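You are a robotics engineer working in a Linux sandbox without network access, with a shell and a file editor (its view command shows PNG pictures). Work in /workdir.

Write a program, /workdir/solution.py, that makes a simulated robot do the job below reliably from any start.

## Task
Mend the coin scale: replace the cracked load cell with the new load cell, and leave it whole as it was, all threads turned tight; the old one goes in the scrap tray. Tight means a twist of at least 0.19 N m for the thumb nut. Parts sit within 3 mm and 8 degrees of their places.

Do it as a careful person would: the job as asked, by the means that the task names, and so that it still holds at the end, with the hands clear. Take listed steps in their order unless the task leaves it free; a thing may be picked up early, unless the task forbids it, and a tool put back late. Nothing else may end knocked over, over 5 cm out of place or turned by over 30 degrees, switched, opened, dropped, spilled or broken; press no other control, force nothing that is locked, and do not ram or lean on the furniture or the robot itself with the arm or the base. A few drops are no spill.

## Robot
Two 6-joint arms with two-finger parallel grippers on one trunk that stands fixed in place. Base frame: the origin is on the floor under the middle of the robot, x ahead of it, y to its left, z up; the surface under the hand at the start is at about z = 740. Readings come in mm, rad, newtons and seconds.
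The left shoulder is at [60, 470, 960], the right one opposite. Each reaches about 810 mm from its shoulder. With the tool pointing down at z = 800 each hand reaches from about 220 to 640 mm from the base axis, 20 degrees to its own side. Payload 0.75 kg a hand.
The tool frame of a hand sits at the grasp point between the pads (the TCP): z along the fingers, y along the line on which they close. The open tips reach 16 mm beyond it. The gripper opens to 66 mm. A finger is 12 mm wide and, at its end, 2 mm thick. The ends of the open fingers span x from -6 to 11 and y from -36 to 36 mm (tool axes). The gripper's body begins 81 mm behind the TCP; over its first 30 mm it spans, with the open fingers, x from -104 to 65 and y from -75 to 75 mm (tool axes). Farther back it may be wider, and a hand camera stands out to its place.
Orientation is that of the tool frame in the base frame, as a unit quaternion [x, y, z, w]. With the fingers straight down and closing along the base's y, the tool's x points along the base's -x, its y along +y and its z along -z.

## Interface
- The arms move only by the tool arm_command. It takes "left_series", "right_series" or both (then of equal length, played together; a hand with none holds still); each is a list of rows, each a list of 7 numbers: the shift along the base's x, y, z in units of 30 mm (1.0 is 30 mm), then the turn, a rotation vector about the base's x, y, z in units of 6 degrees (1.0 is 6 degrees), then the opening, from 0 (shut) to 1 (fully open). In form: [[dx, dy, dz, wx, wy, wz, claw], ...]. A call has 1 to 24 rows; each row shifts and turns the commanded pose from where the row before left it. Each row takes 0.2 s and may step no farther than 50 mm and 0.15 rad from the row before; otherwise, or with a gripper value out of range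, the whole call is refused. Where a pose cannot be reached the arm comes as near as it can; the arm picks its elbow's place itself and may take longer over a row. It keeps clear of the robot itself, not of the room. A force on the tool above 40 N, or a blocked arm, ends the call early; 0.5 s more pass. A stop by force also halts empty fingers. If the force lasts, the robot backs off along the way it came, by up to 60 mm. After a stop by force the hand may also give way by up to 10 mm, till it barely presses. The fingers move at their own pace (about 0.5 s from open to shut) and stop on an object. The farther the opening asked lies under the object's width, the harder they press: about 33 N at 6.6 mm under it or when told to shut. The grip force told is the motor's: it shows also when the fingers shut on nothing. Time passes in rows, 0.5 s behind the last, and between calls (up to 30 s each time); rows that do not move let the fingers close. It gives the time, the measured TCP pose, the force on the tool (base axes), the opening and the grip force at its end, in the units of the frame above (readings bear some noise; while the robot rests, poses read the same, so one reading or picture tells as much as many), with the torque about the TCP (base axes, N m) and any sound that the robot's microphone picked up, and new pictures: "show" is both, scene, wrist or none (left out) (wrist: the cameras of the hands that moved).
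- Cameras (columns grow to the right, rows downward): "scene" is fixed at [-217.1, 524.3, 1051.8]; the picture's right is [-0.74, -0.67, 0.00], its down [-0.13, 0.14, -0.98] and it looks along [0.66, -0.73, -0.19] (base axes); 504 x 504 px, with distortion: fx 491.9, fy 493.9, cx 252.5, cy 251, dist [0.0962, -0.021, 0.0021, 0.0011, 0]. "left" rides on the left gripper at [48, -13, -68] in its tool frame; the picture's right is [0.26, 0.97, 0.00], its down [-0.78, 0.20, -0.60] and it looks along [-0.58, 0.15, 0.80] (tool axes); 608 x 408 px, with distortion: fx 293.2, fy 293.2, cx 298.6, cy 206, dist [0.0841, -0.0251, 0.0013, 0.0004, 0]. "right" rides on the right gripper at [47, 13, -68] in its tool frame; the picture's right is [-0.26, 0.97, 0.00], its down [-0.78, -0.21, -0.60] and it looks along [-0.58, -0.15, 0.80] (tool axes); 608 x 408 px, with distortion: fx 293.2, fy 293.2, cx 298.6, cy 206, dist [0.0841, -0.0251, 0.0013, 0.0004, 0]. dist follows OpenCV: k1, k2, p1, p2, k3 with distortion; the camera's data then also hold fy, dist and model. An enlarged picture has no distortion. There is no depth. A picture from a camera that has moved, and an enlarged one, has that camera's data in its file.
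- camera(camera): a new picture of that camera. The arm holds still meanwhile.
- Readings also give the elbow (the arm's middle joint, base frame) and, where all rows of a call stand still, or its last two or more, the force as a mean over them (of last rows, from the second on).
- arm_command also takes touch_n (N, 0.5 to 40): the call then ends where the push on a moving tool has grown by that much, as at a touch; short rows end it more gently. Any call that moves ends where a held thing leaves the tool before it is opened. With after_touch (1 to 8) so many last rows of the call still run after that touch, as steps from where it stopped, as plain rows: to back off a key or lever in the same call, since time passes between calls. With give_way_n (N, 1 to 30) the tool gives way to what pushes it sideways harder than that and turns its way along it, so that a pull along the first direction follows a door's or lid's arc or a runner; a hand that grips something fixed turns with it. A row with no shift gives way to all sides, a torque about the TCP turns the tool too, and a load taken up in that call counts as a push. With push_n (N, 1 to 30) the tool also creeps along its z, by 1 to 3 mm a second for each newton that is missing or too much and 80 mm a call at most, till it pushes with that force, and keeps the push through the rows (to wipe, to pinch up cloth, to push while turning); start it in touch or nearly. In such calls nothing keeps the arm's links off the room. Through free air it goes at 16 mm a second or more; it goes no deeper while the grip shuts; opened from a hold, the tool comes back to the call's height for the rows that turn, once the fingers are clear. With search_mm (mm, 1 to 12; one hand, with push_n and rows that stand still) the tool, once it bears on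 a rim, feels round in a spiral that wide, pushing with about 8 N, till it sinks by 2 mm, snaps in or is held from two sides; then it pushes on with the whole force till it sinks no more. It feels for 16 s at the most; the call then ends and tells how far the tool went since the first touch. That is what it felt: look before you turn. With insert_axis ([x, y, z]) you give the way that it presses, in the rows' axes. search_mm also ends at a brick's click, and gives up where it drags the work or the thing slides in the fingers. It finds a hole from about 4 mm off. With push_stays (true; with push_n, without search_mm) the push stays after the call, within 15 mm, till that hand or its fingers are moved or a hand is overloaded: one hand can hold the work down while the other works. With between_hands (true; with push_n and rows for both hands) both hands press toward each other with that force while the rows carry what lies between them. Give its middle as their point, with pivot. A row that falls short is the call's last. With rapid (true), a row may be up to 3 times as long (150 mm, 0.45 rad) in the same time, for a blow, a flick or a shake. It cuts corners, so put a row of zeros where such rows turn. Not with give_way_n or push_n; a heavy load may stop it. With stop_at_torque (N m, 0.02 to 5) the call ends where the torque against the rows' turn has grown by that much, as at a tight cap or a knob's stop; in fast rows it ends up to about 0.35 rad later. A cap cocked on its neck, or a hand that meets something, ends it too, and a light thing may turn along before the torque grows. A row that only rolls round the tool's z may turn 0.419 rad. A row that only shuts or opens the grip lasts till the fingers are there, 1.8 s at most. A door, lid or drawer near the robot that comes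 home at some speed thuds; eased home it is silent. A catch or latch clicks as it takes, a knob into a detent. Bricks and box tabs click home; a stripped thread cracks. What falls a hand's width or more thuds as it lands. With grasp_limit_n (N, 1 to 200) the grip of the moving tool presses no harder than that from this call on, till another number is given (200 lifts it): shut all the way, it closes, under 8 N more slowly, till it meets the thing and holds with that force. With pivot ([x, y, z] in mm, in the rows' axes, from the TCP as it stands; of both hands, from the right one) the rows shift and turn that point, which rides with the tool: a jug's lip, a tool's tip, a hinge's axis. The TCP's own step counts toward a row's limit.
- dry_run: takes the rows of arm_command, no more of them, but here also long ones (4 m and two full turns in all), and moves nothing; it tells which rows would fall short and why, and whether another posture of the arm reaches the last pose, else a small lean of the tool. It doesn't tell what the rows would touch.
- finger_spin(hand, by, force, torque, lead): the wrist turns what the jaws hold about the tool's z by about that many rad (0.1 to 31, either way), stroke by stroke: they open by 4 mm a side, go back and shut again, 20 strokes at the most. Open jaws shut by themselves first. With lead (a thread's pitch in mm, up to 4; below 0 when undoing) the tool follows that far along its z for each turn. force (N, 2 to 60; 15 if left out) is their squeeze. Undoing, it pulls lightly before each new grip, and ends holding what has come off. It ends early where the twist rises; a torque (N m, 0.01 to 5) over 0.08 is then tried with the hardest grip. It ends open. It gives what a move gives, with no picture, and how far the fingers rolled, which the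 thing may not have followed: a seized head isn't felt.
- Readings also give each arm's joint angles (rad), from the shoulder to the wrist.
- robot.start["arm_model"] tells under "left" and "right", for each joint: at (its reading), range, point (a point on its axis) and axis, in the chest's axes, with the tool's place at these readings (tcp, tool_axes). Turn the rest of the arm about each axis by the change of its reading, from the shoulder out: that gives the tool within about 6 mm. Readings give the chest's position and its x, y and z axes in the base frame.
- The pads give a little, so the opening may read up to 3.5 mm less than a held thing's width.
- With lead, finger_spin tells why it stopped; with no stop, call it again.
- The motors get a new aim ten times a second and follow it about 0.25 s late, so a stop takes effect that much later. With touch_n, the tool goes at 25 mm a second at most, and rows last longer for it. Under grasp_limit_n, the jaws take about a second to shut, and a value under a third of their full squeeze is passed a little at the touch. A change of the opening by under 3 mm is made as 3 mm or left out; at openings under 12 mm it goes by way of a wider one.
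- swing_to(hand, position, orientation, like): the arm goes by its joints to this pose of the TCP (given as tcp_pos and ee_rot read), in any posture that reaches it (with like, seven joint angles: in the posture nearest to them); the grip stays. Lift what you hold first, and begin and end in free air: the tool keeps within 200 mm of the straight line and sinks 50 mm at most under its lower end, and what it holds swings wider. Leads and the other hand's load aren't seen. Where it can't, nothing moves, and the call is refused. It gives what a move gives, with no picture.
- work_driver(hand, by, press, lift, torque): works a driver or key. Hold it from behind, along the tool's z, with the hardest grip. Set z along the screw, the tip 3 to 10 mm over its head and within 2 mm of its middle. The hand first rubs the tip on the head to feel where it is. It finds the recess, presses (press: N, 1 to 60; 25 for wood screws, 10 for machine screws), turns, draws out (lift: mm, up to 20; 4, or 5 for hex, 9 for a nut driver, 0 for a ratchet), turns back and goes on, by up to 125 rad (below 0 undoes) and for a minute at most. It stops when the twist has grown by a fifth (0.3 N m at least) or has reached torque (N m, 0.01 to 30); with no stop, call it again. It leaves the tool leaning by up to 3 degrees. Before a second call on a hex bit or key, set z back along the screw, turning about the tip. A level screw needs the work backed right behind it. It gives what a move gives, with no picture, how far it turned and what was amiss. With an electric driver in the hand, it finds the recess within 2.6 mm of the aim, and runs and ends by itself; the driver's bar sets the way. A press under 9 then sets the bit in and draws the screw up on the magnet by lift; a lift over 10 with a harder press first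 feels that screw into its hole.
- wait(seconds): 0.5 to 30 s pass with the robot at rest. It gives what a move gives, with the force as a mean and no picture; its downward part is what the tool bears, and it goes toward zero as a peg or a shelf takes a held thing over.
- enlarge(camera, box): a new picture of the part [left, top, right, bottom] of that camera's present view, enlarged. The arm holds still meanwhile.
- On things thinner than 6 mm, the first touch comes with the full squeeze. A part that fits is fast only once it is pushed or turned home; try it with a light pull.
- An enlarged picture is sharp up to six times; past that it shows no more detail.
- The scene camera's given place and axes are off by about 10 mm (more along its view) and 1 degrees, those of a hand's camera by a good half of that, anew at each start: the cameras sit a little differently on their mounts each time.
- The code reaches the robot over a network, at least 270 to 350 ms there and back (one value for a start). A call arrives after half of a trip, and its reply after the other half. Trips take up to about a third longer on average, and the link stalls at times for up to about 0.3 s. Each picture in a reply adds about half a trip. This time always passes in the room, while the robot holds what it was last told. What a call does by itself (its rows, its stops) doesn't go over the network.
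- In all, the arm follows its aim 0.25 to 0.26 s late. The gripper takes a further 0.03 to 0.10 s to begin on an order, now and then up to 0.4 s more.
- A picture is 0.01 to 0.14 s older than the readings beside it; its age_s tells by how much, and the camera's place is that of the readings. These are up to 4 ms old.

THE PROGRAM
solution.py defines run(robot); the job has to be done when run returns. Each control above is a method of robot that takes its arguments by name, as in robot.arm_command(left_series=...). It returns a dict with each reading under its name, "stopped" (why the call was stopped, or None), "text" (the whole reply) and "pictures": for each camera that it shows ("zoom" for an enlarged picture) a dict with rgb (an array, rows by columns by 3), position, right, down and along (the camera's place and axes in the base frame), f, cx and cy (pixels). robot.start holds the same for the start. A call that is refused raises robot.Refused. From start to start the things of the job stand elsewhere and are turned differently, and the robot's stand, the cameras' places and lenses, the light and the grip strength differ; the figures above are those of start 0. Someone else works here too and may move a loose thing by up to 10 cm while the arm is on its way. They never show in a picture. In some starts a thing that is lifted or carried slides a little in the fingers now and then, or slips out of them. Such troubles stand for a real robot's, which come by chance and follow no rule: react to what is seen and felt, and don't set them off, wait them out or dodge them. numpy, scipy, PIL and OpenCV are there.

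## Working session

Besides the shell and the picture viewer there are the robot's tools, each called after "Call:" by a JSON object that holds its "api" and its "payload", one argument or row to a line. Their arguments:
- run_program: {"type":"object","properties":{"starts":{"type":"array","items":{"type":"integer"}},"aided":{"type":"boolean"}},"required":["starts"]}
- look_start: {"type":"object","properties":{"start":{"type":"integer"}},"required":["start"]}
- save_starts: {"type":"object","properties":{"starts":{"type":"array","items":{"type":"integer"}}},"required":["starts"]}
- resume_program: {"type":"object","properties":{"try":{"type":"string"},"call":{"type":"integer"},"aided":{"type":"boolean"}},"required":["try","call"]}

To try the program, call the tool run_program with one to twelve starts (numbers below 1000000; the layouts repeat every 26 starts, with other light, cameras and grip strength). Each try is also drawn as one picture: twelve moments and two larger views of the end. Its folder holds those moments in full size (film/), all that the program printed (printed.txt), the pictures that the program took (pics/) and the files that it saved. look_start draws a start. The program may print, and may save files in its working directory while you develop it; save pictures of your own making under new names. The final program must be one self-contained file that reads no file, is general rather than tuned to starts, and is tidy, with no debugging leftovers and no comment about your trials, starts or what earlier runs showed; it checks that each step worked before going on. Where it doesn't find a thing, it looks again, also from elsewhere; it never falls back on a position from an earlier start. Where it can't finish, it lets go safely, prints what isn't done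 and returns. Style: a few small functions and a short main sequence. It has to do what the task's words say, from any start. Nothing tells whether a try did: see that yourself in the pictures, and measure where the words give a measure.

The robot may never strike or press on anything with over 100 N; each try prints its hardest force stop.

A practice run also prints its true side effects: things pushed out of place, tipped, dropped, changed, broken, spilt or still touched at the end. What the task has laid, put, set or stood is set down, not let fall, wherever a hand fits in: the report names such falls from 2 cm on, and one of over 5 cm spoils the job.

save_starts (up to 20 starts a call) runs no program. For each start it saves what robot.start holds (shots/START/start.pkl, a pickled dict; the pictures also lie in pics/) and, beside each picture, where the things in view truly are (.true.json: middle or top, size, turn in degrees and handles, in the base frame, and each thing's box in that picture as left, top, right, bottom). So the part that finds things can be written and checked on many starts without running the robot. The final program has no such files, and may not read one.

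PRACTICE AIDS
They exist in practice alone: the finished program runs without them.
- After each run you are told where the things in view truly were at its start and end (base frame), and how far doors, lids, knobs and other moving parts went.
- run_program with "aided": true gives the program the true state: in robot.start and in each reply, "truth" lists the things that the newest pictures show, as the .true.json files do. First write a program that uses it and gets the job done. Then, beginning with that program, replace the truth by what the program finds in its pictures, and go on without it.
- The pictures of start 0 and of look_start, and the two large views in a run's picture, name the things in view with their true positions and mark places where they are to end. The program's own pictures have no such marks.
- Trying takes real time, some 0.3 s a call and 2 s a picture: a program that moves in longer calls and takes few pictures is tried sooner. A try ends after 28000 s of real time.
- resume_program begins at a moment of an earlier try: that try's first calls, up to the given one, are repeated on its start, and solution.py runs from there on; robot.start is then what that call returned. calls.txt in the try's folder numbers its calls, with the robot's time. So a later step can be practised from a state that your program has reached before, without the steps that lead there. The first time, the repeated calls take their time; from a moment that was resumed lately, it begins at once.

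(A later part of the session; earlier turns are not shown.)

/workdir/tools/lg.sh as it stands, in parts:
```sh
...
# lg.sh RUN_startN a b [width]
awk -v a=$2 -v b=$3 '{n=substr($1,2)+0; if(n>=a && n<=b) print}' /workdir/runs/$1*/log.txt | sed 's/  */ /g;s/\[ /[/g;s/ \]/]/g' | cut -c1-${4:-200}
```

Call:
{"api": "run_program", "payload": {
  "starts": [64,65,66,67,68,69,70,71,72,73,74,75]
}}

```text
start 64: the program ran to its end; ended at 846 s after 437 calls; force stops 0; side effects: none; picture: runs/027_start64/film.png
truly, at the start (base frame, mm): new load cell middle [426.0, 277.0, 765.0], turned -121.0 degrees; clamp plate middle [458.0, 102.0, 803.0], turned -90.0 degrees; scoop carrier middle [458.0, 5.0, 809.0], turned -90.0 degrees; coin scoop middle [458.0, 5.0, 825.0], turned -90.0 degrees; thumb nut middle [430.0, 102.0, 814.0], turned -90.0 degrees; thumb nut middle [486.0, 102.0, 814.0], turned -90.0 degrees; cracked load cell middle [458.0, 57.0, 793.0], turned -90.0 degrees; scrap top [343.0, -220.0, 753.0], turned -90.0 degrees; scrap tray middle [343.0, -220.0, 764.0], turned -90.0 degrees; coin scale base middle [458.0, 30.0, 783.0], turned -90.0 degrees; repair job board middle [413.0, 30.0, 747.0], turned -90.0 degrees; leaflet middle [707.0, 129.0, 873.0], turned -97.0 degrees
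truly, at the end (base frame, mm): new load cell middle [458.0, 56.0, 793.0], turned -90.0 degrees; clamp plate middle [459.0, 101.0, 803.0], turned -90.0 degrees; coin scoop middle [457.0, 5.0, 825.0], turned -92.0 degrees; thumb nut middle [431.0, 101.0, 814.0], turned 81.0 degrees; thumb nut middle [487.0, 101.0, 814.0], turned 145.0 degrees; cracked load cell middle [345.0, -223.0, 769.0], turned -90.0 degrees; scrap top [344.0, -220.0, 753.0], turned -90.0 degrees; scrap tray middle [344.0, -220.0, 764.0], turned -90.0 degrees

start 65: the program ran to its end; ended at 847 s after 460 calls; force stops 0; side effects: none; picture: runs/027_start65/film.png
truly, at the start (base frame, mm): new load cell middle [433.0, 312.0, 765.0], turned -21.0 degrees; clamp plate middle [458.0, 152.0, 803.0], turned -90.0 degrees; scoop carrier middle [458.0, 55.0, 809.0], turned -90.0 degrees; coin scoop middle [458.0, 55.0, 825.0], turned -90.0 degrees; thumb nut middle [430.0, 152.0, 814.0], turned -90.0 degrees; thumb nut middle [486.0, 152.0, 814.0], turned -90.0 degrees; cracked load cell middle [458.0, 107.0, 793.0], turned -90.0 degrees; scrap top [343.0, -170.0, 753.0], turned -90.0 degrees; scrap tray middle [343.0, -170.0, 764.0], turned -90.0 degrees; coin scale base middle [458.0, 80.0, 783.0], turned -90.0 degrees; repair job board middle [413.0, 80.0, 747.0], turned -90.0 degrees
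truly, at the end (base frame, mm): new load cell middle [458.0, 106.0, 793.0], turned -90.0 degrees; clamp plate middle [457.0, 151.0, 803.0], turned -90.0 degrees; scoop carrier middle [458.0, 54.0, 809.0], turned -90.0 degrees; coin scoop middle [458.0, 54.0, 825.0], turned -90.0 degrees; thumb nut middle [430.0, 151.0, 814.0], turned 88.0 degrees; thumb nut middle [486.0, 152.0, 814.0], turned 136.0 degrees; cracked load cell middle [344.0, -171.0, 769.0], turned -90.0 degrees; scrap top [343.0, -170.0, 753.0], turned -90.0 degrees; scrap tray middle [343.0, -170.0, 764.0], turned -90.0 degrees

start 66: the program ran to its end; ended at 1095 s after 544 calls; force stops 0; side effects: none; picture: runs/027_start66/film.png
truly, at the start (base frame, mm): new load cell middle [366.0, 206.0, 769.0], turned -115.0 degrees; clamp plate middle [458.0, 52.0, 803.0], turned -90.0 degrees; coin scoop middle [458.0, -45.0, 825.0], turned -90.0 degrees; thumb nut middle [430.0, 52.0, 814.0], turned -90.0 degrees; cracked load cell middle [458.0, 7.0, 793.0], turned -90.0 degrees; scrap top [343.0, -270.0, 753.0], turned -90.0 degrees; coin scale base middle [458.0, -20.0, 783.0], turned -90.0 degrees; repair job board middle [413.0, -20.0, 747.0], turned -90.0 degrees; scrap tray middle [343.0, -270.0, 764.0], turned -90.0 degrees; leaflet middle [681.0, -34.0, 873.0], turned -87.0 degrees
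truly, at the end (base frame, mm): new load cell middle [459.0, 7.0, 793.0], turned -90.0 degrees; clamp plate middle [458.0, 51.0, 803.0], turned -90.0 degrees; coin scoop middle [458.0, -45.0, 825.0], turned -90.0 degrees; thumb nut middle [431.0, 52.0, 814.0], turned 105.0 degrees; thumb nut middle [487.0, 52.0, 814.0], turned 85.0 degrees; cracked load cell middle [343.0, -271.0, 769.0], turned -90.0 degrees; scrap top [344.0, -270.0, 753.0], turned -90.0 degrees; scrap tray middle [344.0, -270.0, 764.0], turned -90.0 degrees
Trouble: the new load cell does not lie as it did.

start 67: the program ran to its end; ended at 1011 s after 494 calls; force stops 0; side effects: none; picture: runs/027_start67/film.png
truly, at the start (base frame, mm): new load cell middle [328.0, 215.0, 771.0], turned -90.0 degrees; clamp plate middle [458.0, 52.0, 803.0], turned -90.0 degrees; coin scoop middle [458.0, -45.0, 825.0], turned -90.0 degrees; thumb nut middle [430.0, 52.0, 814.0], turned -90.0 degrees; thumb nut middle [486.0, 52.0, 814.0], turned -90.0 degrees; cracked load cell middle [458.0, 7.0, 793.0], turned -90.0 degrees; scrap top [343.0, -270.0, 753.0], turned -90.0 degrees; scrap tray middle [343.0, -270.0, 764.0], turned -90.0 degrees; coin scale base middle [458.0, -20.0, 783.0], turned -90.0 degrees; repair job board middle [413.0, -20.0, 747.0], turned -90.0 degrees; leaflet middle [713.0, -26.0, 873.0], turned -87.0 degrees
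truly, at the end (base frame, mm): new load cell middle [459.0, 6.0, 793.0], turned -90.0 degrees; clamp plate middle [459.0, 51.0, 803.0], turned -90.0 degrees; scoop carrier middle [459.0, -45.0, 809.0], turned -91.0 degrees; coin scoop middle [460.0, -45.0, 825.0], turned -91.0 degrees; thumb nut middle [431.0, 52.0, 814.0], turned 94.0 degrees; thumb nut middle [487.0, 52.0, 814.0], turned 69.0 degrees; cracked load cell middle [344.0, -270.0, 769.0], turned -90.0 degrees; scrap top [344.0, -270.0, 753.0], turned -90.0 degrees; scrap tray middle [344.0, -270.0, 764.0], turned -90.0 degrees

start 68: the program ran to its end; ended at 1057 s after 513 calls; force stops 0; side effects: none; picture: runs/027_start68/film.png
truly, at the start (base frame, mm): new load cell middle [416.0, 202.0, 765.0], turned -179.0 degrees; clamp plate middle [458.0, 52.0, 803.0], turned -90.0 degrees; scoop carrier middle [458.0, -45.0, 809.0], turned -90.0 degrees; coin scoop middle [458.0, -45.0, 825.0], turned -90.0 degrees; thumb nut middle [430.0, 52.0, 814.0], turned -90.0 degrees; thumb nut middle [486.0, 52.0, 814.0], turned -90.0 degrees; cracked load cell middle [458.0, 7.0, 793.0], turned -90.0 degrees; scrap top [343.0, -270.0, 753.0], turned -90.0 degrees; scrap tray middle [343.0, -270.0, 764.0], turned -90.0 degrees; coin scale base middle [458.0, -20.0, 783.0], turned -90.0 degrees; repair job board middle [413.0, -20.0, 747.0], turned -90.0 degrees; leaflet middle [708.0, 79.0, 873.0], turned -93.0 degrees; duster middle [718.0, -348.0, 761.0], its own corners [[657.0, -375.0, 741.0], [623.0, -299.0, 744.0], [732.0, -399.0, 782.0], [773.0, -432.0, 741.0]], 21% lying open
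truly, at the end (base frame, mm): new load cell middle [458.0, 7.0, 793.0], turned -90.0 degrees; clamp plate middle [458.0, 52.0, 803.0], turned -90.0 degrees; scoop carrier middle [458.0, -44.0, 809.0], turned -91.0 degrees; coin scoop middle [458.0, -45.0, 825.0], turned -91.0 degrees; thumb nut middle [430.0, 53.0, 814.0], turned 45.0 degrees; thumb nut middle [486.0, 53.0, 815.0], turned -156.0 degrees; cracked load cell middle [342.0, -269.0, 769.0], turned 90.0 degrees; scrap tray middle [344.0, -270.0, 764.0], turned -90.0 degrees

start 69: the program ran to its end; ended at 1702 s after 833 calls; force stops 0; side effects: ls scoop is still touched; ls scoop does not stay where it was left; picture: runs/027_start69/film.png
truly, at the start (base frame, mm): new load cell middle [401.0, 155.0, 765.0], turned 83.0 degrees; clamp plate middle [458.0, 2.0, 803.0], turned -90.0 degrees; scoop carrier middle [458.0, -95.0, 809.0], turned -90.0 degrees; coin scoop middle [458.0, -95.0, 825.0], turned -90.0 degrees; thumb nut middle [430.0, 2.0, 814.0], turned -90.0 degrees; thumb nut middle [486.0, 2.0, 814.0], turned -90.0 degrees; cracked load cell middle [458.0, -43.0, 793.0], turned -90.0 degrees; scrap top [343.0, -320.0, 753.0], turned -90.0 degrees; scrap tray middle [343.0, -320.0, 764.0], turned -90.0 degrees; coin scale base middle [458.0, -70.0, 783.0], turned -90.0 degrees; repair job board middle [413.0, -70.0, 747.0], turned -90.0 degrees; leaflet middle [689.0, -4.0, 873.0], turned -86.0 degrees
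truly, at the end (base frame, mm): new load cell middle [456.0, -44.0, 793.0], turned -90.0 degrees; clamp plate middle [456.0, 1.0, 803.0], turned -90.0 degrees; scoop carrier middle [456.0, -96.0, 809.0], turned -90.0 degrees; coin scoop middle [457.0, -95.0, 830.0], turned -90.0 degrees; thumb nut middle [428.0, 1.0, 814.0], turned 111.0 degrees; thumb nut middle [484.0, 1.0, 814.0], turned 84.0 degrees; cracked load cell middle [342.0, -320.0, 769.0], turned -90.0 degrees; scrap top [344.0, -321.0, 753.0], turned -90.0 degrees; coin scale base middle [457.0, -71.0, 783.0], turned -90.0 degrees; repair job board middle [412.0, -71.0, 747.0], turned -90.0 degrees; scrap tray middle [344.0, -321.0, 764.0], turned -90.0 degrees; leaflet middle [691.0, -3.0, 873.0], turned -85.0 degrees; duster middle [718.0, -398.0, 761.0], its own corners [[657.0, -425.0, 741.0], [623.0, -349.0, 744.0], [732.0, -449.0, 782.0], [773.0, -482.0, 741.0]], 21% lying open
Trouble: the thumb nut is not in the fingers.
Trouble: the scoop carrier did not go onto its seat.
Trouble: the scoop carrier did not go onto its seat.
"solution.py", line 1347, in insert
    if engage(bench, arm, thing, seat) and (thing.shape is NUT or push_home(bench, arm, thing, seat)):
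       ~~~~~~^^^^^^^^^^^^^^^^^^^^^^^^^
  File "solution.py", line 1327, in engage
    arm.press(goals)
    ~~~~~~~~~^^^^^^^
  File "solution.py", line 640, in press
    return self.follow([self.solve_fine(goal) for goal in goals], free=False)
           ~~~~~~~~~~~^^^^^^^^^^^^^^^^^^^^^^^^^^^^^^^^^^^^^^^^^^^^^^^^^^^^^^^
  File "solution.py", line 1741, in _fo1
    if CALL[1]>MAXS: raise Cut('time')
                     ^^^^^^^^^^^^^^^^^
<run_path>.Cut: time

start 70: the program ran to its end; ended at 1083 s after 543 calls; force stops 0; side effects: none; picture: runs/027_start70/film.png
truly, at the start (base frame, mm): new load cell middle [323.0, 197.0, 771.0], turned -69.0 degrees; clamp plate middle [458.0, 52.0, 803.0], turned -90.0 degrees; scoop carrier middle [458.0, -45.0, 809.0], turned -90.0 degrees; coin scoop middle [458.0, -45.0, 825.0], turned -90.0 degrees; thumb nut middle [430.0, 52.0, 814.0], turned -90.0 degrees; thumb nut middle [486.0, 52.0, 814.0], turned -90.0 degrees; cracked load cell middle [458.0, 7.0, 793.0], turned -90.0 degrees; scrap top [343.0, -270.0, 753.0], turned -90.0 degrees; scrap tray middle [343.0, -270.0, 764.0], turned -90.0 degrees; repair job board middle [413.0, -20.0, 747.0], turned -90.0 degrees; coin scale base middle [458.0, -20.0, 783.0], turned -90.0 degrees
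truly, at the end (base frame, mm): new load cell middle [459.0, 7.0, 793.0], turned -90.0 degrees; clamp plate middle [459.0, 53.0, 803.0], turned -89.0 degrees; coin scoop middle [459.0, -44.0, 825.0], turned -90.0 degrees; thumb nut middle [431.0, 53.0, 814.0], turned 61.0 degrees; thumb nut middle [487.0, 52.0, 814.0], turned 82.0 degrees; cracked load cell middle [343.0, -270.0, 769.0], turned -90.0 degrees; scrap top [343.0, -270.0, 753.0], turned -90.0 degrees; scrap tray middle [343.0, -270.0, 764.0], turned -90.0 degrees

start 71: the program ran to its end; ended at 1275 s after 622 calls; force stops 0; side effects: none; picture: runs/027_start71/film.png
truly, at the start (base frame, mm): new load cell middle [472.0, 97.0, 765.0], turned -106.0 degrees; clamp plate middle [508.0, -48.0, 803.0], turned -90.0 degrees; coin scoop middle [508.0, -145.0, 825.0], turned -90.0 degrees; thumb nut middle [480.0, -48.0, 814.0], turned -90.0 degrees; thumb nut middle [536.0, -48.0, 814.0], turned -90.0 degrees; cracked load cell middle [508.0, -93.0, 793.0], turned -90.0 degrees; scrap top [393.0, -370.0, 753.0], turned -90.0 degrees; scrap tray middle [393.0, -370.0, 764.0], turned -90.0 degrees; repair job board middle [463.0, -120.0, 747.0], turned -90.0 degrees; coin scale base middle [508.0, -120.0, 783.0], turned -90.0 degrees; leaflet middle [751.0, -117.0, 873.0], turned -83.0 degrees
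truly, at the end (base frame, mm): new load cell middle [507.0, -91.0, 793.0], turned -90.0 degrees; clamp plate middle [507.0, -46.0, 803.0], turned -90.0 degrees; scoop carrier middle [507.0, -143.0, 809.0], turned -90.0 degrees; coin scoop middle [508.0, -142.0, 825.0], turned -90.0 degrees; thumb nut middle [479.0, -46.0, 814.0], turned -8.0 degrees; thumb nut middle [535.0, -46.0, 814.0], turned -40.0 degrees; cracked load cell middle [394.0, -370.0, 769.0], turned -90.0 degrees; scrap top [395.0, -368.0, 753.0], turned -90.0 degrees; scrap tray middle [395.0, -368.0, 764.0], turned -90.0 degrees

start 72: the program ran to its end; ended at 1393 s after 660 calls; force stops 0; side effects: none; picture: runs/027_start72/film.png
truly, at the start (base frame, mm): new load cell middle [421.0, 140.0, 765.0], turned -56.0 degrees; clamp plate middle [458.0, 2.0, 803.0], turned -90.0 degrees; coin scoop middle [458.0, -95.0, 825.0], turned -90.0 degrees; thumb nut middle [430.0, 2.0, 814.0], turned -90.0 degrees; thumb nut middle [486.0, 2.0, 814.0], turned -90.0 degrees; cracked load cell middle [458.0, -43.0, 793.0], turned -90.0 degrees; scrap top [343.0, -320.0, 753.0], turned -90.0 degrees; scrap tray middle [343.0, -320.0, 764.0], turned -90.0 degrees; coin scale base middle [458.0, -70.0, 783.0], turned -90.0 degrees; repair job board middle [413.0, -70.0, 747.0], turned -90.0 degrees; duster middle [718.0, -398.0, 761.0], its own corners [[657.0, -425.0, 741.0], [623.0, -349.0, 744.0], [732.0, -449.0, 782.0], [773.0, -482.0, 741.0]], 21% lying open; leaflet middle [724.0, -99.0, 873.0], turned -92.0 degrees
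truly, at the end (base frame, mm): new load cell middle [459.0, -45.0, 793.0], turned -90.0 degrees; clamp plate middle [458.0, 0.0, 803.0], turned -89.0 degrees; scoop carrier middle [459.0, -97.0, 809.0], turned -91.0 degrees; coin scoop middle [460.0, -97.0, 825.0], turned -90.0 degrees; thumb nut middle [430.0, 0.0, 814.0], turned -28.0 degrees; thumb nut middle [486.0, 0.0, 815.0], turned 67.0 degrees; cracked load cell middle [342.0, -322.0, 769.0], turned -90.0 degrees; scrap top [345.0, -320.0, 753.0], turned -90.0 degrees; scrap tray middle [345.0, -320.0, 764.0], turned -90.0 degrees
Trouble: the scoop carrier does not lie as it did.

start 73: the program ran to its end; ended at 900 s after 455 calls; force stops 0; side effects: none; picture: runs/027_start73/film.png
truly, at the start (base frame, mm): new load cell middle [400.0, 270.0, 765.0], turned -156.0 degrees; clamp plate middle [458.0, 102.0, 803.0], turned -90.0 degrees; scoop carrier middle [458.0, 5.0, 809.0], turned -90.0 degrees; coin scoop middle [458.0, 5.0, 825.0], turned -90.0 degrees; thumb nut middle [430.0, 102.0, 814.0], turned -90.0 degrees; thumb nut middle [486.0, 102.0, 814.0], turned -90.0 degrees; cracked load cell middle [458.0, 57.0, 793.0], turned -90.0 degrees; scrap top [343.0, -220.0, 753.0], turned -90.0 degrees; scrap tray middle [343.0, -220.0, 764.0], turned -90.0 degrees; repair job board middle [413.0, 30.0, 747.0], turned -90.0 degrees; coin scale base middle [458.0, 30.0, 783.0], turned -90.0 degrees
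truly, at the end (base frame, mm): new load cell middle [458.0, 56.0, 793.0], turned -89.0 degrees; clamp plate middle [458.0, 101.0, 803.0], turned -90.0 degrees; scoop carrier middle [459.0, 4.0, 809.0], turned -89.0 degrees; coin scoop middle [458.0, 4.0, 825.0], turned -88.0 degrees; thumb nut middle [430.0, 101.0, 814.0], turned 72.0 degrees; thumb nut middle [486.0, 102.0, 814.0], turned 133.0 degrees; cracked load cell middle [342.0, -222.0, 769.0], turned 90.0 degrees; scrap top [344.0, -220.0, 753.0], turned -90.0 degrees; scrap tray middle [344.0, -220.0, 764.0], turned -90.0 degrees

start 74: the program ran to its end; ended at 848 s after 453 calls; force stops 0; side effects: none; picture: runs/027_start74/film.png
truly, at the start (base frame, mm): new load cell middle [376.0, 313.0, 769.0], turned -151.0 degrees; clamp plate middle [458.0, 152.0, 803.0], turned -90.0 degrees; coin scoop middle [458.0, 55.0, 825.0], turned -90.0 degrees; thumb nut middle [430.0, 152.0, 814.0], turned -90.0 degrees; thumb nut middle [486.0, 152.0, 814.0], turned -90.0 degrees; cracked load cell middle [458.0, 107.0, 793.0], turned -90.0 degrees; scrap top [343.0, -170.0, 753.0], turned -90.0 degrees; scrap tray middle [343.0, -170.0, 764.0], turned -90.0 degrees; repair job board middle [413.0, 80.0, 747.0], turned -90.0 degrees; coin scale base middle [458.0, 80.0, 783.0], turned -90.0 degrees; leaflet middle [710.0, 155.0, 873.0], turned -87.0 degrees
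truly, at the end (base frame, mm): new load cell middle [458.0, 108.0, 793.0], turned -90.0 degrees; clamp plate middle [458.0, 152.0, 803.0], turned -90.0 degrees; coin scoop middle [458.0, 55.0, 825.0], turned -90.0 degrees; thumb nut middle [430.0, 152.0, 814.0], turned 110.0 degrees; thumb nut middle [486.0, 153.0, 814.0], turned 28.0 degrees; cracked load cell middle [343.0, -173.0, 769.0], turned -90.0 degrees; scrap top [343.0, -170.0, 753.0], turned -90.0 degrees; scrap tray middle [343.0, -170.0, 764.0], turned -90.0 degrees

start 75: the program ran to its end; ended at 1025 s after 495 calls; force stops 0; side effects: none; picture: runs/027_start75/film.png
truly, at the start (base frame, mm): new load cell middle [413.0, 212.0, 765.0], turned 177.0 degrees; clamp plate middle [458.0, 52.0, 803.0], turned -90.0 degrees; scoop carrier middle [458.0, -45.0, 809.0], turned -90.0 degrees; coin scoop middle [458.0, -45.0, 825.0], turned -90.0 degrees; thumb nut middle [430.0, 52.0, 814.0], turned -90.0 degrees; thumb nut middle [486.0, 52.0, 814.0], turned -90.0 degrees; cracked load cell middle [458.0, 7.0, 793.0], turned -90.0 degrees; scrap top [343.0, -270.0, 753.0], turned -90.0 degrees; scrap tray middle [343.0, -270.0, 764.0], turned -90.0 degrees; coin scale base middle [458.0, -20.0, 783.0], turned -90.0 degrees; repair job board middle [413.0, -20.0, 747.0], turned -90.0 degrees; leaflet middle [704.0, 64.0, 873.0], turned -93.0 degrees; duster middle [718.0, -348.0, 761.0], its own corners [[657.0, -375.0, 741.0], [623.0, -299.0, 744.0], [732.0, -399.0, 782.0], [773.0, -432.0, 741.0]], 21% lying open
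truly, at the end (base frame, mm): new load cell middle [458.0, 7.0, 793.0], turned -90.0 degrees; clamp plate middle [457.0, 53.0, 803.0], turned -90.0 degrees; scoop carrier middle [458.0, -45.0, 809.0], turned -91.0 degrees; coin scoop middle [458.0, -45.0, 825.0], turned -91.0 degrees; thumb nut middle [430.0, 52.0, 814.0], turned 98.0 degrees; thumb nut middle [486.0, 53.0, 814.0], turned 143.0 degrees; cracked load cell middle [343.0, -270.0, 769.0], turned -90.0 degrees; scrap top [344.0, -270.0, 753.0], turned -90.0 degrees; scrap tray middle [344.0, -270.0, 764.0], turned -90.0 degrees
```

```bash
cd /workdir && for s in 64 65 66 67 68 69 70 71 72 73 74 75; do echo "== $s"; grep -h "TIGHT" runs/027_start$s/log.txt | cut -c1-150; done
```

```text
== 64
[365 729s] TIGHT -28.0 0.15 turned 55 height 0.10
[378 757s] TIGHT 28.0 0.27 turned 151 height -0.09
[387 769s] TIGHT -28.0 0.27 turned 11 height 0.25
== 65
[390 736s] TIGHT -28.0 0.15 turned 10 height 0.84
[404 766s] TIGHT 28.0 0.27 turned 167 height 0.17
[414 780s] TIGHT -28.0 0.27 turned 6 height 0.54
== 66
[471 978s] TIGHT -28.0 0.15 turned 274 height 0.23
[480 997s] TIGHT 28.0 0.27 turned 97 height -0.08
[490 1013s] TIGHT -28.0 0.27 turned 19 height 0.64
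== 67
[419 888s] TIGHT -28.0 0.15 turned 134 height 0.58
[428 907s] TIGHT 28.0 0.27 turned 109 height 0.35
[437 923s] TIGHT -28.0 0.27 turned 25 height 0.51
== 68
[436 919s] TIGHT -28.0 0.15 turned 15 height 1.00
[451 956s] TIGHT 28.0 0.27 turned 206 height 0.11
[460 970s] TIGHT -28.0 0.27 turned 11 height 1.10
== 69
[572 1264s] TIGHT -28.0 0.15 turned 101 height 0.86
[589 1304s] TIGHT 28.0 0.27 turned 165 height 0.24
[598 1320s] TIGHT -28.0 0.27 turned 12 height 0.28
== 70
[436 908s] TIGHT -28.0 0.15 turned 47 height 0.17
[455 953s] TIGHT 28.0 0.27 turned 224 height 0.06
[465 967s] TIGHT -28.0 0.27 turned 21 height 0.33
== 71
[533 1126s] TIGHT -28.0 0.15 turned 3 height 0.55
[552 1172s] TIGHT 28.0 0.27 turned 249 height -0.15
[561 1186s] TIGHT -28.0 0.27 turned 5 height 0.55
== 72
[574 1220s] TIGHT -28.0 0.15 turned 28 height 0.36
[587 1247s] TIGHT 28.0 0.27 turned 139 height 0.08
[596 1261s] TIGHT -28.0 0.27 turned 15 height 0.77
== 73
[366 752s] TIGHT -28.0 0.15 turned 303 height -0.16
[379 784s] TIGHT 28.0 0.27 turned 161 height 0.15
[388 797s] TIGHT -28.0 0.27 turned 15 height 0.61
== 74
[390 749s] TIGHT -28.0 0.15 turned 137 height 0.78
[400 770s] TIGHT 28.0 0.27 turned 97 height 1.12
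[409 783s] TIGHT -28.0 0.27 turned 12 height 0.77
== 75
[429 910s] TIGHT -28.0 0.15 turned 15 height 0.75
[438 930s] TIGHT 28.0 0.27 turned 95 height -0.13
[447 945s] TIGHT -28.0 0.27 turned 15 height 0.52
```

```bash
cd /workdir && cat dev/log.py | sed -n 1,140p | cut -c1-220
```

```text
# ================================================================ development only
import pickle,time,os,traceback,base64,zlib
np.set_printoptions(suppress=True,precision=2,linewidth=220)
_f=open('log.txt','w');LOG=[];CALL=[0,0.0];TRUTH={}
def say(*a): print('[%d %.0fs]'%tuple(CALL),*a,file=_f,flush=True)
class Spy:
    def __init__(s,r): s._r=r;s.start=r.start;s.Refused=r.Refused
    def __getattr__(s,n):
        f=getattr(s._r,n)
        def g(**kw):
            CALL[0]+=1;r=f(**kw);CALL[1]=r.get('clock',CALL[1])
            t=r.get('truth')
            if t: TRUTH['t']=t if isinstance(t,list) else t['things']
            if n in('camera','enlarge'): LOG.append(dict(kind='shot',call=CALL[0]))
            if n not in('arm_command','camera','wait','enlarge') or r.get('stopped') or 'sound' in r.get('text',''): say(n,{k:v for k,v in kw.items() if 'series' not in k},'->',' | '.join(l for l in r['text'].split('\n')
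            return r
        return g
def truth(name):
    return [t for t in TRUTH.get('t',[]) if t['name']==name]
def s6(T): return np.r_[T[:3,3],turn_of(at(yaw=-yaw_of(T))@T)[:2],yaw_of(T)]
def wrap(cls,name,after):
    f=getattr(cls,name) if cls else globals()[name]
    def g(*a,**k):
        r=f(*a,**k);after(r,*a,**k);return r
    if cls: setattr(cls,name,g)
    else: globals()[name]=g
FIT=[None]
def _photo(r,arm): r.call=CALL[0];r.hand=arm.name;r.width=round(arm.width)
wrap(Arm,'photo',_photo)
def _find(r,photo,shape,guess,blockers,spread,reach=0):
    FIT[0]=r;LOG.append(dict(kind='fit',call=photo.call,hand=photo.hand,T=r[0],guess=guess,share=r[1],px=photo.outline(shape,r[0],blockers)[1].astype(np.float32),px0=photo.outline(shape,guess,blockers)[1].astype(np.float
wrap(None,'find',_find)
_learn=Arm.learn
def learn(arm,seen,noise):
    m=gap(arm.now,seen);ok=_learn(arm,seen,noise);say('  scale',arm.name,'share %.2f'%FIT[0][1],'miss',m,'sd',np.sqrt(np.diag(noise)),'' if ok else 'REFUSED');return ok
Arm.learn=learn
def _sight(r,bench,arm,photo,start=None):
    if not r: say('  scale not seen, share %.2f'%FIT[0][1],len(LOG[-1]['px']))
    LOG.append(dict(kind='look',call=photo.call,hand=arm.name,view=arm.view,mount=arm.mount,q=arm.q,width=arm.width,things=[(t.name,t.pose,t.holder and t.holder.name,t.seated) for t in bench.things],truth=TRUTH.get('t'))
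wrap(Bench,'sight_scale',_sight)
def _spot(r,bench,arm,photo,thing,*a,**k):
    L=LOG[-1];say('  spot',thing.name,'held' if thing.holder else '',r,'share %.2f'%FIT[0][1],'n',len(L['px']),'moved',six(inv(L['guess'])@L['T']),'at',s6(arm.now@thing.pose if thing.holder else thing.pose))
wrap(Bench,'spot',_spot)
MERIT=[0]
def _weigh(r,*a): MERIT[0]=max(MERIT[0],r[0])
wrap(None,'weigh',_weigh)
def _disc(r,thing,sights,spot,radius,turns=UPRIGHT):
    merit,MERIT[0]=MERIT[0],0
    say('  discover',thing.name,r,'merit %.2f'%merit,len(sights),'views',s6(thing.pose),'up',thing.pose[2,:3],'truth',[(t['centre'],t['yaw']) for t in truth(thing.name)])
    LOG.append(dict(kind='disc',call=CALL[0],name=thing.name,pose=thing.pose,found=r,spot=spot,radius=radius,upright=turns is UPRIGHT,before=BEFORE[0],sights=[(p.call,p.hand,[(NAMES.get(id(s),p.width),T,m) for s,T,m in b
    for p,b,v in sights if r else (): LOG.append(dict(kind='fit',call=p.call,hand=p.hand,T=v@thing.pose,guess=v@thing.pose,share=merit,px=p.outline(thing.shape,v@thing.pose,b)[1]))
NAMES={id(globals()[k]):k for k in 'BASE CELL PLATE NUT CARRIER SCOOP TRAY'.split()}
wrap(None,'discover',_disc)
BEFORE=[None];_discover=discover
def discover(thing,*a): BEFORE[0]=thing.pose;return _discover(thing,*a)
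def _hunt(r,photo,view,shape,anchor,pixels,blockers,spread,rests=None):
    say('  hunt',len(pixels),[round(f[1],2) for f in r])
wrap(None,'hunt',_hunt)
Arm.force=property(lambda a:np.array(a.reply[a.name+'_contact_force']));Arm.moment=property(lambda a:np.array(a.reply[a.name+'_moment']))
def _follow(r,arm,path,free=True,**o):
    if not len(path): return
    LOG.append(dict(kind='move',call=CALL[0],hand=arm.name,aim=arm.aim,rub=arm.rub,q=arm.q,goal=path[-1],lag=arm.lag,sag=arm.sag,free=free,stop=r,J=arm.forward(arm.q)[1],T=arm.forward(arm.q)[0],width=arm.width,F=arm.forc
    g=arm.placed(path[-1]);say('move',arm.name,len(path),'to',g[:3,3],'err',gap(g,arm.now),'bend %.2f'%arm.q[2],'F',arm.force,'M',arm.moment,'w',arm.width,o or '',r or '')
wrap(Arm,'follow',_follow)
def _open(r,arm,width,**o): say('open',arm.name,width,'->',arm.width,arm.reply[arm.name+'_grasp_force'],'F',arm.force,'M',arm.moment,'at',arm.now[:3,3])
wrap(Arm,'open',_open)
def snapshot(bench,tag):
    S=dict(arms=[{k:v for k,v in a.__dict__.items() if k not in('robot','reply')} for a in bench.arms],free=bench.free,things=[{k:(v and v.name if k=='holder' else v) for k,v in t.__dict__.items() if k in('pose','seated'
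    LOG.append(dict(kind='snap',tag=tag,call=CALL[0],state=S));say('=== snapshot',tag)
def restore(bench,blob):
    S=pickle.loads(zlib.decompress(base64.b64decode(blob)))
    for a,d in zip(bench.arms,S['arms']):
        a.__dict__.update(d)
    bench.free=S['free'];CALL[0]=S['call']
    for t,d in zip(bench.things,S['things']):
        t.__dict__.update(d);t.lost=d.get('lost',t.pose is None);t.holder=t.holder and [a for a in bench.arms if a.name==t.holder][0]
def harness(main):
    def run(robot):
        t=time.process_time()
        try: main(Spy(robot))
        except Exception: say(traceback.format_exc());print(traceback.format_exc()[-600:])
        finally: say('cpu',time.process_time()-t);pickle.dump(LOG,open('log.pkl','wb'))
    return run
def _route(r,bench,thing,places):
    say('ROUTE',thing.name,r[0].name,'tilts %d %d'%(180-tilt_of(thing.pose@r[1]),180-tilt_of(r[2]@r[1])),'up',thing.pose[2,:3].round(1),r[2][2,:3].round(1),'grip at',r[1][:3,3],'x',r[1][:3,0],'from',s6(thing.pose),'to',s
wrap(None,'route',_route)
def _spin(r,s,bench,nut): say('SPINNER',s.arm.name,'lean',s.lean,'span',s.span,'middle',s.middle)
wrap(Spinner,'__init__',_spin)
def _meas(r,s,photo): say('HEIGHT %.2f'%s.height,r,'yaw',s.yaw)
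wrap(Spinner,'spot',_meas)
def _swing(r,s,angle,step,down=0,**o): say('SWING %.0f step %d down %.1f -> yaw %.1f'%(angle,step,down,s.yaw),'off',gap(s.hand(s.yaw),s.arm.now))
wrap(Spinner,'swing',_swing)
def _ho(r,bench,arm,thing,seat): say('OVER',thing.name,'depth',thing.depth,gap(seat,arm.now@thing.pose))
wrap(None,'off_seat',_ho)
def _cu(r,arm,photo,point): r.call=CALL[0];r.hand=arm.name;r.width=round(arm.width)
wrap(Arm,'close_up',_cu)
def _tight(r,s,torque): say('TIGHT',s.nut.seat[0,3],torque,'turned %.0f'%r,'height %.2f'%s.height)
wrap(Spinner,'tighten',_tight)
_init=Trouble.__init__
def _tr(s,*a): say('TROUBLE',*a,[f.name for f in traceback.extract_stack()[-8:-1] if f.name!='g']);_init(s,*a)
Trouble.__init__=_tr
BENCH=[None];STEP=[0];SKIP=[0];BLOB=globals().get('BLOB')
_attempt,_survey=attempt,survey
def attempt(bench,step,*things):
    STEP[0]+=1
    if STEP[0]<=SKIP[0]: return
    _attempt(bench,step,*things);snapshot(bench,'s%d'%STEP[0]);say('DONE',STEP[0],step.__name__,things[0].name)
def survey(bench):
    if BLOB:
        restore(bench,BLOB);SKIP[0]=int(TAG[1:])
        for a in bench.arms: a.read(a.robot.start)
    else: _survey(bench);snapshot(bench,'s0')
```

```bash
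cd /workdir && for s in 64 65 66 67 68 69 70 71 72 73 74 75; do echo -n "$s: "; grep -h "DONE\|snapshot s0" runs/027_start$s/log.txt | sed 's/\[[0-9]* \([0-9]*\)s\].*/\1/' | awk '{printf "%4d ", $1-p; p=$1} END {print ""}'; done; grep -n "TROUBLE\|OVER scoop carrier\|OVER coin" runs/027_start69/log.txt | cut -c1-150
```

```text
64:   90   27   24   97   96   22   33   43   32  115  131   59   36   36 
65:   95   29   21  102   98   20   53   45   34  116  110   57   31   31 
66:   90   26   25  100  202   22   33   90   38  196  110   81   48   29 
67:   92   26   26  102  186   21   33   40   31  187  116   63   40   43 
68:   94   26   26  109  205   25   36   37   30  192  124   66   46   35 
69:   90   27   27  203  227   29   36   73   46  286  198   78  351 -1671 
70:   93   28   26  103  186   22   34   52   47  177  121   78   49   61 
71:   80   24   24  190  227   28   29   40   41  239  190   74   40   45 
72:   86   27   27  207  245   28   38   72   47  225  204   55   92   35 
73:   93   33   29  101   98   20   37   39   35  116  109   87   36   61 
74:   93   29   24   91   93   21   58   47   29  124  115   59   30   31 
75:   93   28   25  105  195   22   35   43   32  206  111   50   40   34 
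627:[346 783s] TROUBLE the thumb nut is not in the fingers ['put_on', 'hover', 'travel', 'check_move', 'check_grip', 'lose', '_tr1']
1111:[611 1342s] OVER scoop carrier depth 8.7 [-0.45 -1.04 13.28 -0.62  0.09  0.03]
1115:[613 1346s] OVER scoop carrier depth 8.7 [0.19 0.31 4.23 0.54 0.02 0.14]
1119:[615 1348s] OVER scoop carrier depth 8.7 [ 0.6   0.51  2.81  0.39 -0.04  0.94]
1123:[617 1351s] OVER scoop carrier depth 8.7 [ 0.6   0.46  2.81  0.24 -0.2   0.97]
1141:[629 1364s] OVER scoop carrier depth 8.7 [-0.5  -0.73 13.21 -0.1  -0.41  0.35]
1145:[631 1367s] OVER scoop carrier depth 8.7 [-0.24  0.21  3.4   0.63 -0.2   1.07]
1149:[633 1370s] OVER scoop carrier depth 8.7 [ 0.32  0.37  2.97  0.11 -0.57  1.71]
1153:[635 1372s] OVER scoop carrier depth 8.7 [ 0.64  0.36  2.98  0.02 -0.62  1.81]
1172:[647 1385s] OVER scoop carrier depth 8.7 [-1.54 -0.74 14.56  0.15  0.16  0.2 ]
1176:[649 1388s] OVER scoop carrier depth 8.7 [-0.26  0.08  3.6   0.3   0.01  0.84]
1180:[651 1391s] OVER scoop carrier depth 8.7 [ 0.43  0.42  3.07 -0.16 -0.36  1.38]
1184:[653 1393s] OVER scoop carrier depth 8.7 [ 0.77  0.46  3.12 -0.24 -0.38  1.35]
1196:[660 1402s] OVER scoop carrier depth 8.7 [-0.18  0.56 11.88  0.09 -0.01  0.29]
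1200:[662 1405s] OVER scoop carrier depth 8.7 [ 0.27  0.42  5.68  0.33  0.1  -0.05]
1204:[664 1408s] OVER scoop carrier depth 8.7 [ 0.77  0.41  3.14 -0.86 -0.36  1.06]
1208:[666 1410s] OVER scoop carrier depth 8.7 [ 0.8   0.42  3.14 -0.98 -0.29  1.06]
1212:[668 1413s] TROUBLE the scoop carrier did not go onto its seat ['attempt', 'attempt', 'refit', 'bring', 'seat_on', 'insert', '_tr1']
1265:[702 1490s] OVER scoop carrier depth 8.7 [-0.92 -0.47 13.31  0.15  0.04  0.18]
1269:[704 1494s] OVER scoop carrier depth 8.7 [ 0.66  0.45  9.94  0.2  -0.41 -0.02]
1273:[706 1499s] OVER scoop carrier depth 8.7 [-0.61 -0.01  2.61  0.35  0.07 -0.02]
1277:[708 1501s] OVER scoop carrier depth 8.7 [ 0.23  0.4   2.39  0.22 -0.15  0.34]
1281:[710 1503s] OVER scoop carrier depth 8.7 [ 0.37  0.4   2.37  0.16 -0.17  0.33]
1299:[722 1516s] OVER scoop carrier depth 8.7 [-1.   -0.62 12.86 -0.07 -0.74  0.17]
1303:[724 1519s] OVER scoop carrier depth 8.7 [-0.54  0.05  4.38  0.94 -0.66  0.26]
1307:[726 1522s] OVER scoop carrier depth 8.7 [ 0.49  0.38  3.15  0.52 -1.02  1.23]
1311:[728 1524s] OVER scoop carrier depth 8.7 [ 0.72  0.38  3.17  0.53 -1.07  1.19]
1320:[733 1530s] OVER scoop carrier depth 8.7 [-1.52 -0.62 11.74  0.38  0.4   0.52]
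1324:[735 1533s] OVER scoop carrier depth 8.7 [-0.5  -0.02  4.92  0.99 -0.51  0.1 ]
1328:[737 1535s] OVER scoop carrier depth 8.7 [ 0.02  0.25  2.97  0.45 -0.55  1.09]
1332:[739 1538s] OVER scoop carrier depth 8.7 [ 0.29  0.37  3.05  0.38 -0.7   1.2 ]
1350:[751 1550s] OVER scoop carrier depth 8.7 [-0.29  0.15 12.18 -0.35  0.62 -0.51]
1354:[753 1554s] OVER scoop carrier depth 8.7 [-0.55 -0.06  3.09 -0.09  0.7  -0.85]
1358:[755 1556s] OVER scoop carrier depth 8.7 [-0.24  0.29  2.25 -0.19  0.6  -0.57]
1362:[757 1558s] OVER scoop carrier depth 8.7 [-0.07  0.35  2.21 -0.29  0.68 -0.46]
1366:[759 1561s] TROUBLE the scoop carrier did not go onto its seat ['attempt', 'attempt', 'refit', 'bring', 'seat_on', 'insert', '_tr1']
1435:[806 1658s] OVER scoop carrier depth 8.7 [ 0.2  -0.62 13.13 -0.29 -0.16  0.02]
1439:[808 1660s] OVER scoop carrier depth 8.7 [ 0.75  0.39  9.97  0.03 -0.29  0.03]
1443:[810 1666s] OVER scoop carrier depth 8.7 [-0.5   0.04  2.19  0.18  0.11  0.21]
1447:[812 1668s] OVER scoop carrier depth 8.7 [-0.32  0.14  1.89  0.33  0.18  0.56]
1478:[831 1698s] OVER coin scoop depth 7 [ 0.04 -0.4  11.   -0.49  0.2  -0.38]
1482:[833 1701s] OVER coin scoop depth 7 [ 0.98  0.5   5.76 -0.53  0.27 -0.16]
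```

View /workdir/runs/027_start72/film.png

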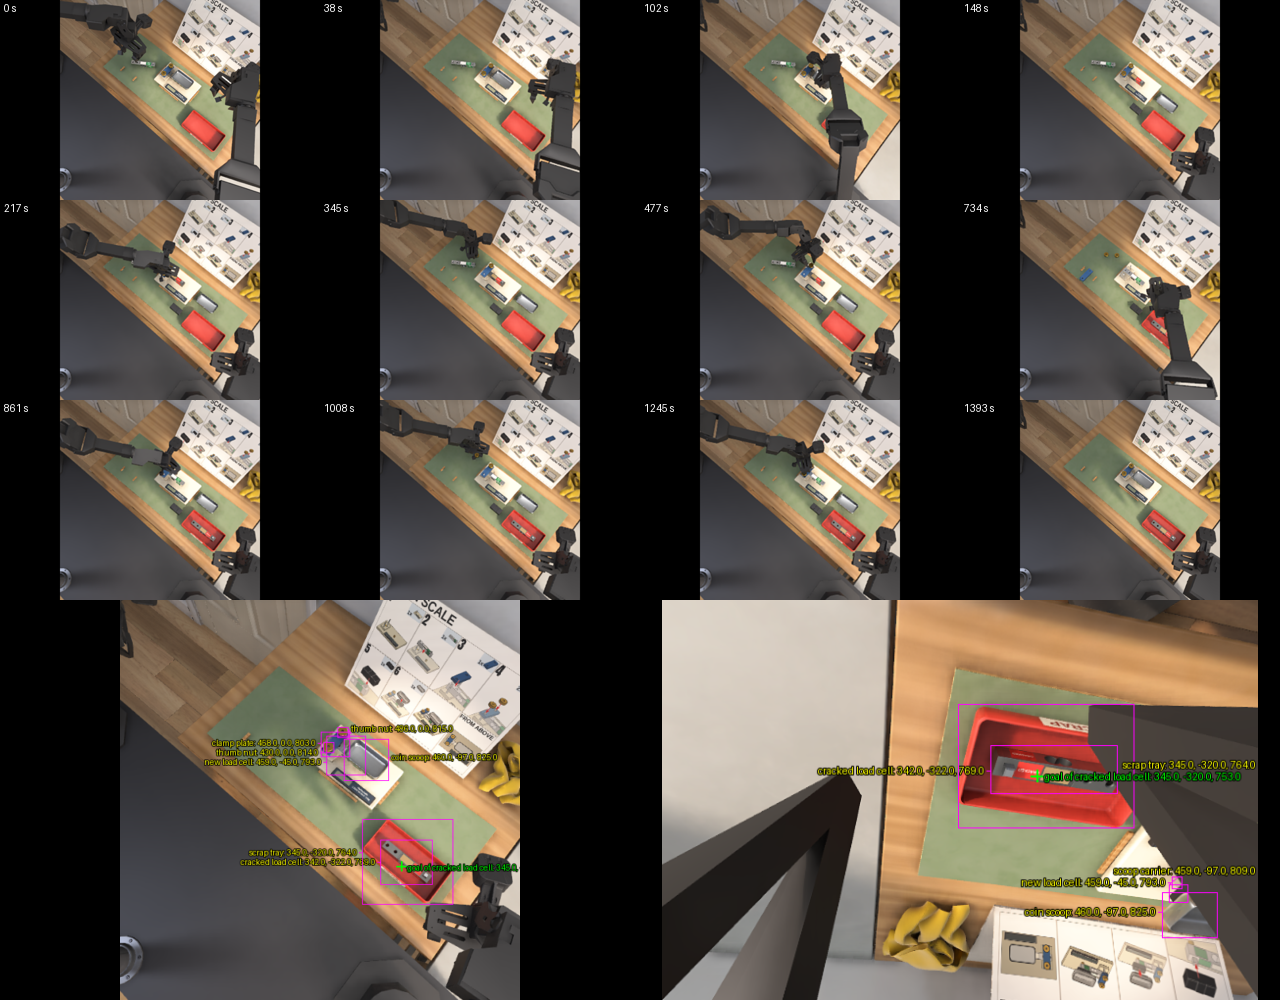

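```bash
cd /workdir && for n in "new load" "clamp" "scoop carrier" "coin" "thumb"; do echo "== $n"; for s in 64 65 66 67 68 69 70 71 72 73 74 75; do echo -n "$s: "; grep -h "OVER $n" runs/027_start$s/log.txt | sed 's/.*depth [0-9.]* \[//;s/\]//' | awk '{printf "%.1f ", $3} END {print ""}'; done; done | cut -c1-200
```

```text
== new load
64: 10.5 2.5 -0.2 
65: 12.0 1.6 -0.5 
66: 10.4 1.9 -0.2 
67: 10.3 1.3 -0.2 
68: 10.3 1.5 -0.6 
69: 8.5 1.5 -0.5 
70: 11.5 1.3 -0.3 
71: 11.2 1.2 0.3 
72: 10.9 0.8 -0.0 
73: 9.6 1.4 0.2 
74: 10.4 1.8 -0.1 
75: 11.1 6.0 0.1 -0.4 
== clamp
64: 21.3 12.1 1.2 
65: 20.1 13.3 -0.3 
66: 20.0 14.0 0.5 
67: 21.7 13.5 0.7 
68: 22.9 9.6 -0.5 
69: 20.4 14.3 -0.2 
70: 20.2 11.6 -0.4 
71: 22.4 13.6 0.5 
72: 22.7 13.7 -0.2 
73: 21.1 11.6 -0.2 
74: 21.4 13.8 0.5 
75: 22.4 12.1 -0.0 
== scoop carrier
64: 12.0 2.8 0.3 
65: 11.8 4.3 0.4 
66: 13.1 4.2 0.0 
67: 13.6 3.1 -0.1 
68: 13.2 3.7 0.0 
69: 13.3 4.2 2.8 2.8 13.2 3.4 3.0 3.0 14.6 3.6 3.1 3.1 11.9 5.7 3.1 3.1 13.3 9.9 2.6 2.4 2.4 12.9 4.4 3.1 3.2 11.7 4.9 3.0 3.0 12.2 3.1 2.2 2.2 13.1 10.0 2.2 1.9 
70: 14.6 8.3 0.6 0.4 
71: 14.1 8.5 1.3 -0.1 
72: 12.1 2.2 0.3 
73: 13.2 3.8 -0.1 
74: 11.6 3.5 0.1 
75: 13.5 6.6 0.1 
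== coin
64: 10.4 2.7 0.5 
65: 11.0 3.1 0.5 
66: 11.7 2.0 1.4 
67: 10.8 1.8 1.3 
68: 10.8 1.2 0.9 
69: 11.0 5.8 
70: 10.9 4.7 4.6 4.7 10.3 3.0 1.2 
71: 10.8 1.0 1.0 
72: 10.6 4.2 0.6 
73: 10.1 5.1 4.3 4.2 11.0 1.1 0.4 
74: 10.9 1.0 0.8 
75: 11.6 1.4 1.1 
== thumb
64: 7.0 0.3 9.4 0.4 
65: 7.3 0.2 6.2 1.0 
66: 7.6 0.2 6.7 -0.2 
67: 8.1 0.4 5.0 0.5 
68: 8.1 0.8 7.6 0.5 
69: 6.3 0.3 5.9 0.7 
70: 6.7 0.3 7.6 0.2 
71: 6.7 3.6 0.5 5.9 0.5 
72: 6.1 0.2 6.0 0.6 
73: 6.0 0.3 6.7 0.0 
74: 7.1 1.4 1.1 6.9 0.2 
75: 7.2 0.1 7.2 0.4 
```

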